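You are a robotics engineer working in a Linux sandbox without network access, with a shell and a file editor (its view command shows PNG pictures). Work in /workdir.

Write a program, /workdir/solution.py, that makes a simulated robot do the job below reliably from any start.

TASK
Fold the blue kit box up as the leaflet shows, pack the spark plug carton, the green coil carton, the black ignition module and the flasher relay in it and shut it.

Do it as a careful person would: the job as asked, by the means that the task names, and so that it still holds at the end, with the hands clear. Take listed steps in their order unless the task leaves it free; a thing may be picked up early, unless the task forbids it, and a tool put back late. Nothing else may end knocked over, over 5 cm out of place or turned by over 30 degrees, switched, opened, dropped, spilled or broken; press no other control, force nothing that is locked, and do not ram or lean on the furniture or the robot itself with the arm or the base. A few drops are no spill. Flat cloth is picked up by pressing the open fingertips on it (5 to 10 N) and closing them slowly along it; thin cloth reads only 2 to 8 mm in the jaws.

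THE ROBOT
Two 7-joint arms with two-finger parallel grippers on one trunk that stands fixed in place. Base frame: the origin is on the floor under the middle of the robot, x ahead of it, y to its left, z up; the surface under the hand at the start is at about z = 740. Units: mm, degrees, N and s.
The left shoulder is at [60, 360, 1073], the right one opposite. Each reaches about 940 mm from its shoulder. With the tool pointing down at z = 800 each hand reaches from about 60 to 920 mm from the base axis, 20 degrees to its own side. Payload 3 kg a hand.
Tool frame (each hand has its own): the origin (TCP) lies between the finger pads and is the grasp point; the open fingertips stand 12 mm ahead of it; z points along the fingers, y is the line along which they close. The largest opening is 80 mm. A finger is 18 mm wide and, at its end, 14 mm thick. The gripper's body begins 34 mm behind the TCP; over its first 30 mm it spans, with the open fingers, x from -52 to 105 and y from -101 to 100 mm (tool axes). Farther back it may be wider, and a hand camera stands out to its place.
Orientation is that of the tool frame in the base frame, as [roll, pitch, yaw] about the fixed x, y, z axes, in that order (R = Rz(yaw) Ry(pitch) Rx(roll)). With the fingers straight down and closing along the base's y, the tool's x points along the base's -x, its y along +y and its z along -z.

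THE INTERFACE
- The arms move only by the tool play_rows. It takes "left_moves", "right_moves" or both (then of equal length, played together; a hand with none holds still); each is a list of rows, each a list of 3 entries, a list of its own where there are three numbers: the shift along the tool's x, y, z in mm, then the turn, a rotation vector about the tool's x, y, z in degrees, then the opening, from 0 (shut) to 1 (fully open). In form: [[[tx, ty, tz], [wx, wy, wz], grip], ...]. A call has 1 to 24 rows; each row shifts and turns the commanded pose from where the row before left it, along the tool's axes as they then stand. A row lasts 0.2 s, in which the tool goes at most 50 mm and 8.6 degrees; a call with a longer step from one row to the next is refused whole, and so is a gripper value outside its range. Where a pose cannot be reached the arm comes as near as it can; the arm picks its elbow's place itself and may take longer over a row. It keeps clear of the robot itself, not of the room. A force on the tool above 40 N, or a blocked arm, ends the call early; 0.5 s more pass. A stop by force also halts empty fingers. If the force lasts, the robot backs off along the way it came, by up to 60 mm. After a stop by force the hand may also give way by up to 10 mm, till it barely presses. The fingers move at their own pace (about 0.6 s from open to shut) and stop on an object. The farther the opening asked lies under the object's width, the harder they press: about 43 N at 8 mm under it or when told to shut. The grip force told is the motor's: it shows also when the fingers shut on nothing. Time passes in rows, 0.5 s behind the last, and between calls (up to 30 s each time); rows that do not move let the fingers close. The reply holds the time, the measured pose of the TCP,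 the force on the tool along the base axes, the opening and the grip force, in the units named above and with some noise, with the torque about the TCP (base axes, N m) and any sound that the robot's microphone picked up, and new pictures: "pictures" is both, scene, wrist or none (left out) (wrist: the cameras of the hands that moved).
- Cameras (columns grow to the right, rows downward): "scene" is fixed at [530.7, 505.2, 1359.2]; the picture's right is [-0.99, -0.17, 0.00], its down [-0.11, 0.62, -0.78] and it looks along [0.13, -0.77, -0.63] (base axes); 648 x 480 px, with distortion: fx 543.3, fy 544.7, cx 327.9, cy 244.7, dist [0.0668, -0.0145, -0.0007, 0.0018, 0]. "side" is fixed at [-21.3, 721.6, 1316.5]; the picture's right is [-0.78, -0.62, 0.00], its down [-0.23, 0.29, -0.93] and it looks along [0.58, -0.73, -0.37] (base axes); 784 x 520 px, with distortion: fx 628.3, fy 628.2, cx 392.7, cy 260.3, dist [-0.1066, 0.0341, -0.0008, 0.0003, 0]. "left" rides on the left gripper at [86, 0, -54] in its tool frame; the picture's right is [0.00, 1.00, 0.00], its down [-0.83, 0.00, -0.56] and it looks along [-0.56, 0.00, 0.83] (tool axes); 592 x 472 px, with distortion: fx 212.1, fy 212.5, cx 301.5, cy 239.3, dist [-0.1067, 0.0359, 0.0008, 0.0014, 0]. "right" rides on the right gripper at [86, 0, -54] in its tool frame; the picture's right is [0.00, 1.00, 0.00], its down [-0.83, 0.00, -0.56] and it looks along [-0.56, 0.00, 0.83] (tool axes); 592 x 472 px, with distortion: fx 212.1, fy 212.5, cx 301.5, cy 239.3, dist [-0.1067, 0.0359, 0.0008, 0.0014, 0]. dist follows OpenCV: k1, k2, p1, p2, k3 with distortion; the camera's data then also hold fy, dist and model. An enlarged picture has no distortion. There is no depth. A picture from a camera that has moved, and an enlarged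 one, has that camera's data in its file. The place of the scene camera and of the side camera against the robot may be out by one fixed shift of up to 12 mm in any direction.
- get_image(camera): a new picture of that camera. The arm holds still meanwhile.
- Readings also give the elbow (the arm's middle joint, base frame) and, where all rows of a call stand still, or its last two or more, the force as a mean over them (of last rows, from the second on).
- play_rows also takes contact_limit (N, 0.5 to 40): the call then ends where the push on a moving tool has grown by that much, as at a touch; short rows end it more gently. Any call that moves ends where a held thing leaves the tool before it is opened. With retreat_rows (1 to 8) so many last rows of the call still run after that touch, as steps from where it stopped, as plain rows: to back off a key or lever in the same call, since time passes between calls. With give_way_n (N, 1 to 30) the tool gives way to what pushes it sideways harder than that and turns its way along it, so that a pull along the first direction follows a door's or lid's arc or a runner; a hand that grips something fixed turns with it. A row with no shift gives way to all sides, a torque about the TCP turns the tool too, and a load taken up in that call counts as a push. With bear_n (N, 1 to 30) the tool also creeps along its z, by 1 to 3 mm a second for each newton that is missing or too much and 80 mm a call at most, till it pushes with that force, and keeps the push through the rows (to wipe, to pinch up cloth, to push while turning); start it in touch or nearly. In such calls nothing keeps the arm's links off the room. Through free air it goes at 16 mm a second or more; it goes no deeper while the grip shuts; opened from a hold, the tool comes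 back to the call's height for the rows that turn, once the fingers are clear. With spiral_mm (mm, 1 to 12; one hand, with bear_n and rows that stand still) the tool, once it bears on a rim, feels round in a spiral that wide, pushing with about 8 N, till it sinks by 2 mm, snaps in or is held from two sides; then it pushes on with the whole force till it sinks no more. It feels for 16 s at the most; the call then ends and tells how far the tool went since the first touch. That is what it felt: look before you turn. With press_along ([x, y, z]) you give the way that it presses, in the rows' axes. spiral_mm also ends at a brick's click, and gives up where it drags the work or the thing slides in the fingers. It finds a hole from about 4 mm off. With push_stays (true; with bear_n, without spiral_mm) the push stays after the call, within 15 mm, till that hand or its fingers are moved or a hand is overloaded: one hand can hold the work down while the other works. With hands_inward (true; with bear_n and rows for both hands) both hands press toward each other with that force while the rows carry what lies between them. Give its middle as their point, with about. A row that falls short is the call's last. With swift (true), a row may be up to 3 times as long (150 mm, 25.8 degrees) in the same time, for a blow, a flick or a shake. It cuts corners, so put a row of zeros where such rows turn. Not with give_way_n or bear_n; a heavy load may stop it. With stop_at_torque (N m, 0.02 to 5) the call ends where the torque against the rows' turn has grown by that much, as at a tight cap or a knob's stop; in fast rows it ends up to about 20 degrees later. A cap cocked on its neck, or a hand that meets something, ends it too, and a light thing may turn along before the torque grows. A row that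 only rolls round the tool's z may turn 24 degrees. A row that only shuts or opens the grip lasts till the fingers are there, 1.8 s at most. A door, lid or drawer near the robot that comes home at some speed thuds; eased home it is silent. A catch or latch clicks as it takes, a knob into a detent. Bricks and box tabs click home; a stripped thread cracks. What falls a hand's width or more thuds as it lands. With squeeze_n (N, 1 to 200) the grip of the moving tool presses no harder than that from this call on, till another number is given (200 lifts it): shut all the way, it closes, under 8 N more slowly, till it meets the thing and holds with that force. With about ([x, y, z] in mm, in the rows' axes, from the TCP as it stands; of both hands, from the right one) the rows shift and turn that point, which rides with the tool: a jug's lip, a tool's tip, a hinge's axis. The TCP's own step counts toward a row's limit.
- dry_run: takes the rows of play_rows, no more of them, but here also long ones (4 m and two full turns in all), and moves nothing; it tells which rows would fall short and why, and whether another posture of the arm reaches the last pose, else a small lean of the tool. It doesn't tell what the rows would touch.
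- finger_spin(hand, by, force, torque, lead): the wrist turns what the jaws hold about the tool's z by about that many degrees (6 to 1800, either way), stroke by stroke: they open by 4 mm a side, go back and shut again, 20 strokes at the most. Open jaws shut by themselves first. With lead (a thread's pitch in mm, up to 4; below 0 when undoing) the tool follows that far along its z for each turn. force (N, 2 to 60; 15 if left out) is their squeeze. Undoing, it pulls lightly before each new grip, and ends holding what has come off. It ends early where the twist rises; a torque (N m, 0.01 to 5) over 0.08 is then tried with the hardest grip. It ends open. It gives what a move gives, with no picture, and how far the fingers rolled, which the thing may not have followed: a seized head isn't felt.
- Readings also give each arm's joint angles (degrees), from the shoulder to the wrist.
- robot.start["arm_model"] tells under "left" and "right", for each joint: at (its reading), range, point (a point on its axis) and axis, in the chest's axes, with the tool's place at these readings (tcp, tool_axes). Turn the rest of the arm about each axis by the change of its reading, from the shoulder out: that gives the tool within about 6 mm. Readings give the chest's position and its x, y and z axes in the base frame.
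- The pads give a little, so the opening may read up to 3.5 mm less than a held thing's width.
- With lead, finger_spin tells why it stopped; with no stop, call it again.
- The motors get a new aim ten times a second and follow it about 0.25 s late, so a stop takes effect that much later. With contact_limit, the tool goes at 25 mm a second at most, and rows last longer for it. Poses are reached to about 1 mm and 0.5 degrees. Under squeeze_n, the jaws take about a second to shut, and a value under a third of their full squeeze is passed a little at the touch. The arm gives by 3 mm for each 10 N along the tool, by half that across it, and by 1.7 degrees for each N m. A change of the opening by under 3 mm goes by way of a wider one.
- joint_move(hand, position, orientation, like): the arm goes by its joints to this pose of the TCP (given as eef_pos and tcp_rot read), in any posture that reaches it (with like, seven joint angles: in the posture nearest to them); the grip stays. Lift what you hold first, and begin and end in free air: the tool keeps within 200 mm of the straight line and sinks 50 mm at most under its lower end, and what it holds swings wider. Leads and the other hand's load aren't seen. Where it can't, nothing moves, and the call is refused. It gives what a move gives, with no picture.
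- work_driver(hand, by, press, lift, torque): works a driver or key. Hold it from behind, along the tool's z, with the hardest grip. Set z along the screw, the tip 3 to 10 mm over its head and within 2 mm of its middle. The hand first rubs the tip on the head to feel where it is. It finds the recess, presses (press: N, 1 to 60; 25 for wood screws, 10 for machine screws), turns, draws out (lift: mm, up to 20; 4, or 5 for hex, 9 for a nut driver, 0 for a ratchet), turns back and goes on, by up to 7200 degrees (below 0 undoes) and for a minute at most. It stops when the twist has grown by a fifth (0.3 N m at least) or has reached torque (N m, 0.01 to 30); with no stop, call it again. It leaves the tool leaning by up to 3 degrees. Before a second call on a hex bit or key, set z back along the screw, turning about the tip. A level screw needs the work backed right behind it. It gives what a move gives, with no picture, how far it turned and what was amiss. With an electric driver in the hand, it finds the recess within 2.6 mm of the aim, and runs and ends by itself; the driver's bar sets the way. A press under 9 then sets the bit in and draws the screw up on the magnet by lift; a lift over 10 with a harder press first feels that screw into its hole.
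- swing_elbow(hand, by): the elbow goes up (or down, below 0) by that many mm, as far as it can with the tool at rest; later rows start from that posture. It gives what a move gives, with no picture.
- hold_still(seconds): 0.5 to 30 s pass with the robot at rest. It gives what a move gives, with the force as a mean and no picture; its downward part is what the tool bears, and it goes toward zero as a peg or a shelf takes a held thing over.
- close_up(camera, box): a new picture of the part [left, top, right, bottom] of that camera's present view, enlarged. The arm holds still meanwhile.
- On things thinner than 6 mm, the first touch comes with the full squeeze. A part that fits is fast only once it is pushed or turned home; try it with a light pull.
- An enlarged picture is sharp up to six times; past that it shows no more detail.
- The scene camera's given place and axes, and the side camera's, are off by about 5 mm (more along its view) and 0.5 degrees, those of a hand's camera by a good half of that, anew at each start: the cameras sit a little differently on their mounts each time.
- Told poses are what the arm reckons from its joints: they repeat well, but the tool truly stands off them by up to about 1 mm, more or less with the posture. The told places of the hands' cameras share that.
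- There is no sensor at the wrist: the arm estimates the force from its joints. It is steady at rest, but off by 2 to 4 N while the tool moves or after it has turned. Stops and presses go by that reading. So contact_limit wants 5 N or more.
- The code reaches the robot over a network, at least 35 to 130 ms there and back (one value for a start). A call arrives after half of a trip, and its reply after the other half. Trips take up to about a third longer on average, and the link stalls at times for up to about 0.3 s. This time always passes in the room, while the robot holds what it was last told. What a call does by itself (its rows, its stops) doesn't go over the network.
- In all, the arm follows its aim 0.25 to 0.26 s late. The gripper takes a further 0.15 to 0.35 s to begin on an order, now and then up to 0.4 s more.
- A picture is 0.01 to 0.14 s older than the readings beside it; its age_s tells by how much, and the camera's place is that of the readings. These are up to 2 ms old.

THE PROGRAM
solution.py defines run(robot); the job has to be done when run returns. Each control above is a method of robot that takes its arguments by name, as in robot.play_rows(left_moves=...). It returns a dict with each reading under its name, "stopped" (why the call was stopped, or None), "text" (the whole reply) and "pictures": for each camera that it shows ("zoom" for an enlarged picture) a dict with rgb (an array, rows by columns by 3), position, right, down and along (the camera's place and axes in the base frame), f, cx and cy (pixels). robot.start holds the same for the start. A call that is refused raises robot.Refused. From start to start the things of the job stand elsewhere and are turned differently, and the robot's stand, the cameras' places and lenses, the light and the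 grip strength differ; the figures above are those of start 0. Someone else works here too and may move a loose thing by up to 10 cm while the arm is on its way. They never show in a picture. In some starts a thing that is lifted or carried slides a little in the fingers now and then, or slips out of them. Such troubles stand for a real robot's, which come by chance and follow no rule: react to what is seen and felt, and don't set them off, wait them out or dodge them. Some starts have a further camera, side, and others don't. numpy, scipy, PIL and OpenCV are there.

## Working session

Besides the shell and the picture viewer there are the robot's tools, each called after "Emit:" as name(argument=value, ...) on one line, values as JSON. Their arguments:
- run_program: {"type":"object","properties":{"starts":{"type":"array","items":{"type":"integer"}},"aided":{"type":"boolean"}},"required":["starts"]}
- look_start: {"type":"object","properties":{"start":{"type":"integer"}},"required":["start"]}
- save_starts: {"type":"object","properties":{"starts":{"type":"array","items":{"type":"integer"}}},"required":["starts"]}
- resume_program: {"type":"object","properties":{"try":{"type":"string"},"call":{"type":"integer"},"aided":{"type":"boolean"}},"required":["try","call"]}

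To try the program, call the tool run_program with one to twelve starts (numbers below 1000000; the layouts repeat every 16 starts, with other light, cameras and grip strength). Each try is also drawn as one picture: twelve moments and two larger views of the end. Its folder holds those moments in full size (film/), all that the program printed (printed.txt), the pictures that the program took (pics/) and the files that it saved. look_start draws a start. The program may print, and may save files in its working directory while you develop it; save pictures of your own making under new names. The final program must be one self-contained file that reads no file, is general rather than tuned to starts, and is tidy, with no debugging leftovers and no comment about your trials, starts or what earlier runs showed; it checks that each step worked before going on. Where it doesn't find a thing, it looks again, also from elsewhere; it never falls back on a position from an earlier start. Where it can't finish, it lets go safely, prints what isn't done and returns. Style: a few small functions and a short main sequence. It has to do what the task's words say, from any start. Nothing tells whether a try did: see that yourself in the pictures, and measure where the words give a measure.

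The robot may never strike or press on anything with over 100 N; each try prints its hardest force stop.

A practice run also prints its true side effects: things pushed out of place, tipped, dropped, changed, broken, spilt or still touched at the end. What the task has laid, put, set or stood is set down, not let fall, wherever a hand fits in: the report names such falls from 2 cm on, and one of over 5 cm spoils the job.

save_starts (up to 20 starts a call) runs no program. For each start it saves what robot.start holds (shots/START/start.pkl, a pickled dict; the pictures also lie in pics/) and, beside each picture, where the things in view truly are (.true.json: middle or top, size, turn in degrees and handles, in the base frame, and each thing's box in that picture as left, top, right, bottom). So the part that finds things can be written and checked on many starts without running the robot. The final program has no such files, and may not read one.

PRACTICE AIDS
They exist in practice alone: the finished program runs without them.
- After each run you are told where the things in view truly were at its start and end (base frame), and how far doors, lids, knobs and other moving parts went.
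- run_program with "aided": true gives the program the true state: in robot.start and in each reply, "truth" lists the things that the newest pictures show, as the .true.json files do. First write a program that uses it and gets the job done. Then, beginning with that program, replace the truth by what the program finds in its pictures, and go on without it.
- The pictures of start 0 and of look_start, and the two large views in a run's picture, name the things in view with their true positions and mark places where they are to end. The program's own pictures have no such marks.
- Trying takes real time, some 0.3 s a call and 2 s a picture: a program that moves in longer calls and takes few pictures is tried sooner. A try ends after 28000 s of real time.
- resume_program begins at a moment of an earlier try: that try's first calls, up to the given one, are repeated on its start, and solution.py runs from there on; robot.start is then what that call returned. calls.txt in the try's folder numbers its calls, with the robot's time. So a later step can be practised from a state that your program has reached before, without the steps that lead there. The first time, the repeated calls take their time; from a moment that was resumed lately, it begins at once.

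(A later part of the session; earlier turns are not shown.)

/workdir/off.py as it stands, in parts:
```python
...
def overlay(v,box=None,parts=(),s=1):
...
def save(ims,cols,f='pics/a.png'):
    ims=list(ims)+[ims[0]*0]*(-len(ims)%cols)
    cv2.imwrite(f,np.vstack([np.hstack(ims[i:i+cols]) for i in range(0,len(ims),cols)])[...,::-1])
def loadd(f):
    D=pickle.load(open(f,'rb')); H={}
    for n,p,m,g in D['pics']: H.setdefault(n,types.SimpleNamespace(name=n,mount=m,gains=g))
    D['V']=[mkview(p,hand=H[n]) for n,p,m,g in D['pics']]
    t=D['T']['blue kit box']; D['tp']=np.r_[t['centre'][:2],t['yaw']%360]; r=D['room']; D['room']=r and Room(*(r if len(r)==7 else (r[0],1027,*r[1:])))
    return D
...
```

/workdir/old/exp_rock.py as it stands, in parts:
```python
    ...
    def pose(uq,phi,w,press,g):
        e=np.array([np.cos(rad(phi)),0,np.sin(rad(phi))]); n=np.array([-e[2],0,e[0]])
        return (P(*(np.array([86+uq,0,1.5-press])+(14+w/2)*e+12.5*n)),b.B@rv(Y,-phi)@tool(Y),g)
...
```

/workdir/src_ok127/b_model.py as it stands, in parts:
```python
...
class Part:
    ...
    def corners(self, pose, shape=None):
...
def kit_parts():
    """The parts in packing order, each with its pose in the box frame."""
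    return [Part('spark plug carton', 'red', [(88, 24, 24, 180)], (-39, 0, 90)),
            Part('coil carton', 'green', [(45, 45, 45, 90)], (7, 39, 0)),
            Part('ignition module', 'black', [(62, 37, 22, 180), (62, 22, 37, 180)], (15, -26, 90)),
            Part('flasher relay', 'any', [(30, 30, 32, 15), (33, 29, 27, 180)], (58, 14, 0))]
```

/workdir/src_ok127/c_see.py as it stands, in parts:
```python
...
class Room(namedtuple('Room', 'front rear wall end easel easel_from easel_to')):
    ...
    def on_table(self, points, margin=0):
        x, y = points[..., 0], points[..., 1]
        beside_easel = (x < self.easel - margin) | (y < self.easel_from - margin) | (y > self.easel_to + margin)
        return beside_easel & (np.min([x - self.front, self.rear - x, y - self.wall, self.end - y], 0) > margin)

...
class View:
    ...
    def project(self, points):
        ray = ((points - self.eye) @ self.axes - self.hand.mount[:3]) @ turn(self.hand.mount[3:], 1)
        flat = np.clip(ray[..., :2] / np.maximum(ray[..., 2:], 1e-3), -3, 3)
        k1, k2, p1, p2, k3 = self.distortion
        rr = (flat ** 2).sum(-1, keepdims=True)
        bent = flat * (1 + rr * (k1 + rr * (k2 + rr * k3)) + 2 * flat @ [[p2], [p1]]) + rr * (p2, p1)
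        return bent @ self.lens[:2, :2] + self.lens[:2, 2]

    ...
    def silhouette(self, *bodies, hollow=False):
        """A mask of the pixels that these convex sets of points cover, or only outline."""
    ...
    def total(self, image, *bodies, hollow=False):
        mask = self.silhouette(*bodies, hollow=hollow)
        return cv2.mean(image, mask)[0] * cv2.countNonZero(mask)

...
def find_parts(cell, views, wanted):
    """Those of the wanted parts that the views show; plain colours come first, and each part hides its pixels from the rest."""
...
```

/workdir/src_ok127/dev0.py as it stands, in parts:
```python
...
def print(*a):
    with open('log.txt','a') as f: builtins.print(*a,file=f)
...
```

```bash
cd /workdir && cat off.py | head -60; for r in runs/1[12]*_start*; do grep -hE "parts ignition\[[^]]*\]\*?e\[[^]]*\]$" $r/log.txt 2>/dev/null | sed "s|^|$r|"; done | python3 -c "
import sys,re,numpy as np
for l in sys.stdin:
    e=[int(x) for x in re.findall(r'e\[([^]]*)\]',l)[0].split()]
    if np.hypot(e[0],e[1])>5: print(l.strip())
"
```

```text
import sys,glob,pickle,time,types
src=''.join(open(f).read() for f in sorted(glob.glob('/workdir/src/[a-e]_*.py')))
exec(compile(src,'all','exec'))
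np.set_printoptions(precision=2,suppress=True,linewidth=200)
def mkview(pic,name='left',mount=None,hand=None):
    h=hand or types.SimpleNamespace(name=name,mount=np.zeros(6) if mount is None else mount)
    h.gap=80 if pic['position'][2]>1000 else 46; h.robot=types.SimpleNamespace(get_image=lambda camera:{'pictures':{camera:pic}})
    return View(h)
def tdict(*trs):
    T={}
    for tr in trs:
        if isinstance(tr,dict): tr=tr.get('things',tr)
        for t in tr: T[t['name'].replace('blue kit box ','').replace('right ','near ').replace('left ','far ').replace('lid ','').replace('black ','').replace('green ','')]=t
    return T
def overlay(v,box=None,parts=(),s=1):
    im=cv2.resize(v.picture['rgb'],None,fx=s,fy=s,interpolation=cv2.INTER_CUBIC)
    if box is not None:
        P=box.rims(v.eye)
        for q,d in zip(v.project(P),v.edge_distance(P)):
            if abs(q).max()<2000: cv2.circle(im,tuple(np.int32(((q+.5)*s-.5)*16)),14,(0,255,0) if abs(d)<1 else (255,0,0) if d<0 else (255,255,0),-1,cv2.LINE_AA,4)
    for p in parts:
        if p.pose is not None: cv2.polylines(im,[cv2.convexHull(np.int32(np.clip((v.project(p.corners(p.pose))+.5)*s-.5,-3000,3000)*16))],True,(255,0,255),1,cv2.LINE_AA,4)
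    return im
def save(ims,cols,f='pics/a.png'):
    ims=list(ims)+[ims[0]*0]*(-len(ims)%cols)
    cv2.imwrite(f,np.vstack([np.hstack(ims[i:i+cols]) for i in range(0,len(ims),cols)])[...,::-1])
def loadd(f):
    D=pickle.load(open(f,'rb')); H={}
    for n,p,m,g in D['pics']: H.setdefault(n,types.SimpleNamespace(name=n,mount=m,gains=g))
    D['V']=[mkview(p,hand=H[n]) for n,p,m,g in D['pics']]
    t=D['T']['blue kit box']; D['tp']=np.r_[t['centre'][:2],t['yaw']%360]; r=D['room']; D['room']=r and Room(*(r if len(r)==7 else (r[0],1027,*r[1:])))
    return D
import json
def loadp(f,H={}):
    p=json.load(open(f[:-3]+'json')); p['rgb']=cv2.imread(f)[...,::-1].copy(); n=f[:-4].split('_')[-1]
    return mkview(p,hand=H.setdefault((f.split('/pics')[0],n),types.SimpleNamespace(name=n,mount=np.zeros(6),gains=np.ones(3,np.float32))))
LOG=[]
runs/122_start207  #55 parts ignition[586 167 -84]e[1 -8 -2]
runs/129_start215  #899 parts ignition[640 244 69]e[5 10 3]
runs/129_start216  #983 parts ignition[664 140 -90]e[0 -6 1]
runs/129_start221  #1158 parts ignition[639 188 0]e[5 -1 0]
```

View /workdir/runs/129_start215/pics/884_right.png

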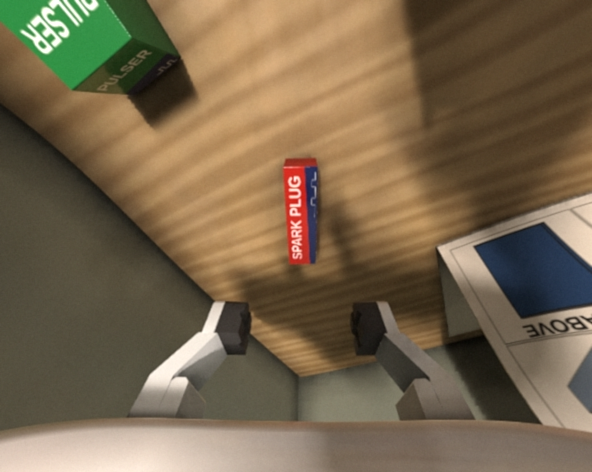

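```bash
cd /workdir && cat > t21.py <<'E'
from off import *
ims=[]
for f in sys.argv[1:]:
    D=loadd('runs/'+f); parts=kit_parts()
    for p,q in zip(parts,D['parts']): p.pose,p.shape=q
    c=types.SimpleNamespace(parts=parts,room=D['room'])
    W=[p for p in parts if p.name in D['wanted']]
    F=find_parts(c,D['V'],W)
    for p in W: print(f,p.name,p.pose,p.shape,D['T'][p.name]['centre'],D['T'][p.name]['yaw'],D['T'][p.name].get('size'),np.array(D['room']))
    v=D['V'][0]; p=W[0]
    u=np.int32(v.project(np.r_[p.pose[:2],750])); s=3
    im=overlay(v,None,W,s); 
    u=np.clip(u,(70,70),(521,401))
    crop=lambda a:a[(u[1]-70)*s:(u[1]+70)*s,(u[0]-70)*s:(u[0]+70)*s]
    m=cv2.resize(np.dstack([v.maps['any']*255,v.maps['black']*255,np.uint8(c.room.on_table(v.ground,4))*255]).astype(np.uint8),None,fx=s,fy=s,interpolation=0)
    ims.append(np.vstack([crop(im),crop(m)]))
save(ims,len(ims))
E
python3 t21.py 129_start215/d0899_parts.pkl 122_start207/d0055_parts.pkl 129_start216/d0983_parts.pkl 129_start221/d1158_parts.pkl; grep -n "ignition" runs/129_start215/log.txt | head -20 | cut -c1-200
```

```text
129_start215/d0899_parts.pkl ignition module [640. 244.  69.] (62, 37, 22, 180) [635.0, 234.0, 751.0] -114.0 [64.0, 38.0, 23.0] [ 499. 1027. -642.  264.  860. -403.   70.]
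122_start207/d0055_parts.pkl ignition module [586.6  167.1  -84.75] (62, 37, 22, 180) [586.0, 175.0, 751.0] -83.0 [64.0, 38.0, 23.0] [ 505. 1027. -639.  261.  842. -361.  106.]
129_start216/d0983_parts.pkl ignition module [664.5 140.5 -90. ] (62, 37, 22, 180) [665.0, 146.0, 751.0] -91.0 [64.0, 38.0, 23.0] [ 499. 1027. -693.  201.  863. -331.  130.]
129_start221/d1158_parts.pkl ignition module [639.1 188.9   0. ] (62, 37, 22, 180) [634.0, 190.0, 751.0] 0.0 [64.0, 38.0, 23.0] [ 499. 1027. -642.  258.  833. -430.   34.]
4:  #6 parts coil[607 -487 -24]e[-4 1 -3] flasher[539 206 15]e[3 4 -7] ignition[638 245 65]e[4 12 -1] spark[723 -548 -30]e[-6 -2 0]
9:  #37 parts coil[617 -531 -1]e[-4 -1 -2] flasher[539 206 -7]e[2 4 0] ignition[638 245 63]e[3 11 -2] spark[723 -548 -30]e[-6 -1 0]
12:  #58 parts coil[616 -531 -1]e[-4 -1 -2] flasher[539 205 26]e[3 3 4] ignition[637 243 67]e[3 10 2] spark[723 -548 -30]e[-6 -1 0]
15:  #61 parts coil[616 -531 0]e[-4 -1 0] flasher[539 207 15]e[2 4 -7] ignition[637 245 63]e[3 12 -2] spark[723 -548 -30]e[-6 -1 0]
20:  #165 parts coil[619 -529 -3]e[-2 0 -4] flasher[540 203 0]e[4 0 -7] ignition[639 239 72]e[4 6 7] spark[725 -547 -30]e[-3 0 0]
28:  #203 parts coil[619 -530 -3]e[-2 0 -4] flasher[540 204 22]e[3 1 0] ignition[640 240 75]e[5 6 9] spark[726 -547 -30]e[-2 -1 0]
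30:  #224 parts coil[620 -530 -1]e[-1 0 -2] flasher[540 203 15]e[3 0 -7] ignition[639 238 75]e[4 4 9] spark[727 -547 -30]e[-1 -1 0]
40:  #259 parts coil[619 -529 -1]e[-2 0 -2] flasher[540 204 15]e[3 1 -7] ignition[640 240 73]e[5 6 8] spark[726 -547 -30]e[-2 -1 0]
47:  #334 parts coil[619 -529 -3]e[-2 0 -4] flasher[539 203 11]e[2 0 4] ignition[638 238 77]e[4 4 11] spark[727 -547 -30]e[-2 -1 0]
57:  #440 parts coil[619 -529 0]e[-2 0 0] flasher[539 203 -3]e[2 1 4] ignition[638 238 75]e[4 4 9] spark[727 -548 -30]e[-2 -1 0]
67:  #499 parts coil[619 -530 0]e[-2 0 0] flasher[539 204 16]e[3 1 -6] ignition[640 241 75]e[5 7 9] spark[726 -547 -30]e[-2 0 0]
78:  #615 parts coil[619 -529 0]e[-2 0 0] flasher[540 203 9]e[4 0 3] ignition[639 240 75]e[4 6 9] spark[727 -548 -30]e[-2 -1 0]
90:  #719 parts coil[620 -530 -1]e[-1 0 -2] flasher[539 203 15]e[2 0 -7] ignition[640 239 75]e[5 6 9] spark[726 -547 -30]e[-2 -1 0]
98:  #798 parts coil[620 -530 -1]e[-1 0 -2] flasher[540 203 11]e[3 0 4] ignition[638 241 71]e[4 7 5] spark[726 -548 -30]e[-2 -1 0]
103:  #818 parts coil[619 -529 -1]e[-2 0 -2] flasher[540 204 -7]e[4 1 0] ignition[639 241 72]e[4 7 7] spark[773 -484 -26]e[-2 0 -1]
108:  #854 parts coil[618 -529 0]e[-2 0 0] flasher[539 203 15]e[2 0 -7] ignition[638 238 75]e[4 4 9]
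113:  #886 parts flasher[540 204 0]e[4 1 -7] ignition[639 241 65]e[4 8 -1]
114:  #899 parts ignition[640 244 69]e[5 10 3]
115:  #904 pick ignition module left [640. 244. 762.] roll -111 lean 0 w 38.1
116:  #914 put ignition module [586.5 -97.9 763.5]
```

View /workdir/pics/a.png

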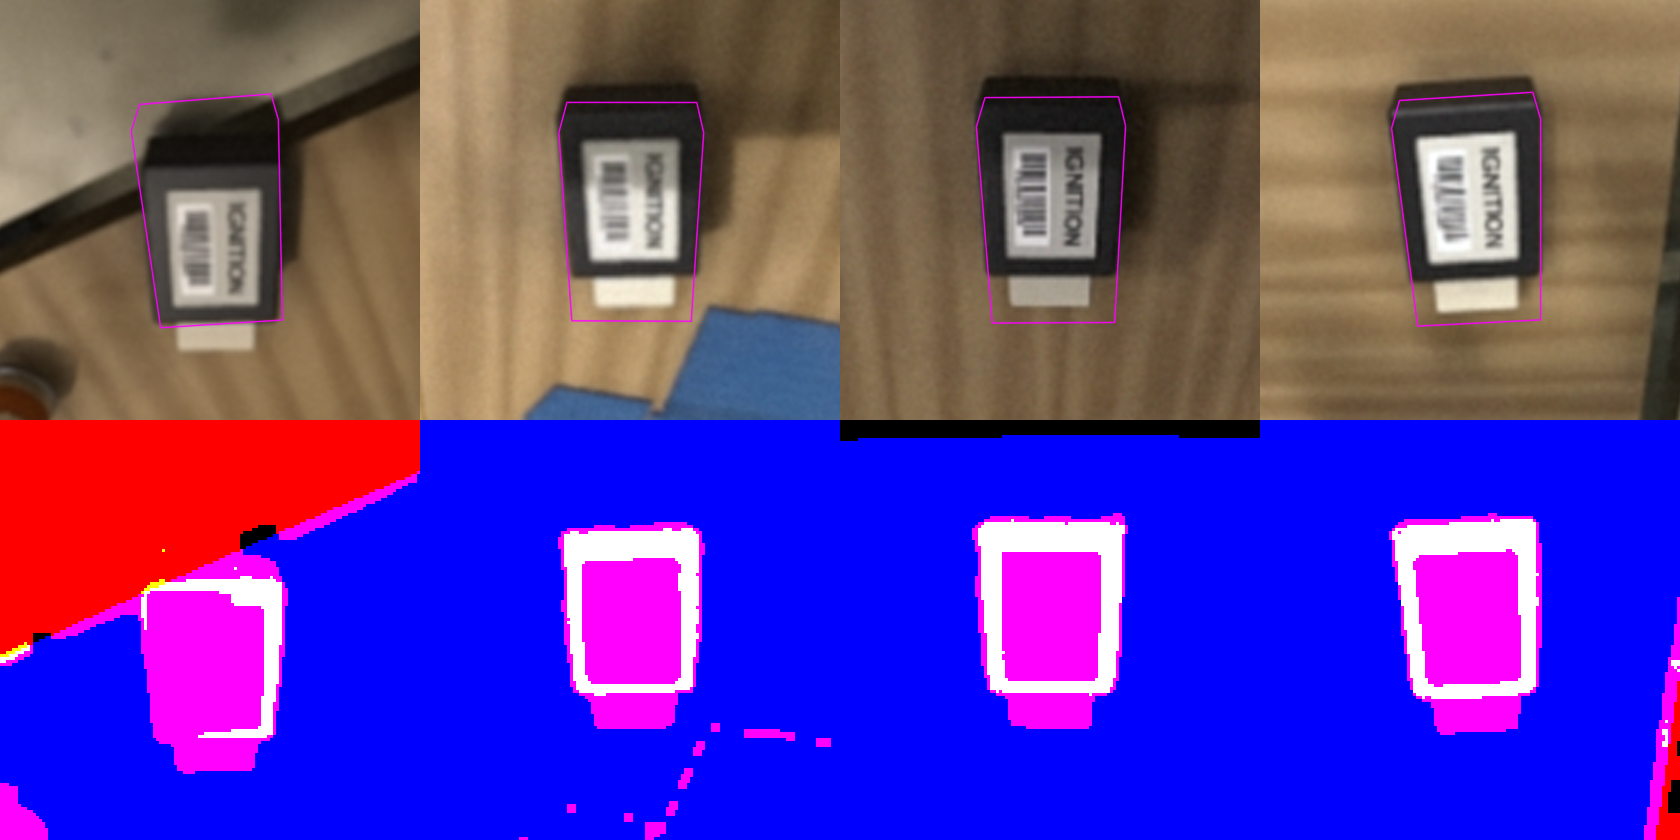

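```bash
cd /workdir && cat > t22.py <<'E'
from off import *
import off
ims=[]
_fp=off.find_part
def fp(part,evidence,room):
    global EV; EV={v:i.copy() for v,i in evidence.items()}; return _fp(part,evidence,room)
off.find_part=fp
for f in sys.argv[1:]:
    D=loadd('runs/'+f); parts=kit_parts()
    for p,q in zip(parts,D['parts']): p.pose,p.shape=q
    c=types.SimpleNamespace(parts=parts,room=D['room'])
    W=[p for p in parts if p.name in D['wanted']]
    F=find_parts(c,D['V'],W)
    v=D['V'][0]; p=W[0]
    M=np.minimum(EV[v],0.35+cv2.dilate(v.maps[p.colour],np.ones((11,11))))
    t=D['T'][p.name]; tp=np.r_[t['centre'][:2],t['yaw']]
    print(f,p.pose,tp,[round(v.total(M,p.corners(np.r_[p.pose[:2]+s*(tp-p.pose)[:2],p.pose[2]]))) for s in np.linspace(-.5,1.5,9)], v.eye, v.hand.mount)
    u=np.int32(v.project(np.r_[p.pose[:2],750])); s=3
    im=overlay(v,None,W,s); 
    u=np.clip(u,(70,70),(521,401))
    crop=lambda a:a[(u[1]-70)*s:(u[1]+70)*s,(u[0]-70)*s:(u[0]+70)*s]
    m=cv2.resize(np.dstack([M*127+128,M*127+128,v.silhouette(p.corners(p.pose))*255]).astype(np.uint8),None,fx=s,fy=s,interpolation=0)
    ims.append(np.vstack([crop(im),crop(m)]))
save(ims,len(ims))
E
python3 t22.py 129_start215/d0899_parts.pkl 122_start207/d0055_parts.pkl 129_start216/d0983_parts.pkl 129_start221/d1158_parts.pkl
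```

```text
129_start215/d0899_parts.pkl [640. 244.  69.] [ 635.  234. -114.] [1575, 1658, 1745, 1781, 1777, 1774, 1759, 1620, 1421] [676.4 319.9 914.2] [-1.43  1.26 -2.2   0.03 -0.49  0.32]
122_start207/d0055_parts.pkl [586.6  167.1  -84.75] [586. 175. -83.] [1597, 1762, 1817, 1751, 1734, 1664, 1564, 1418, 1322] [579.1 261.7 914.1] [0. 0. 0. 0. 0. 0.]
129_start216/d0983_parts.pkl [664.5 140.5 -90. ] [665. 146. -91.] [1859, 1978, 2046, 2020, 2010, 1976, 1911, 1846, 1729] [666.  231.3 914.4] [ 0.69  0.32  2.72 -0.76  0.15  0.15]
129_start221/d1158_parts.pkl [639.1 188.9   0. ] [634. 190.   0.] [1904, 2019, 2078, 2070, 2002, 1964, 1906, 1755, 1662] [551.5 192.5 914.2] [ 0.19  1.42  1.68 -0.08  0.15 -0.09]
```

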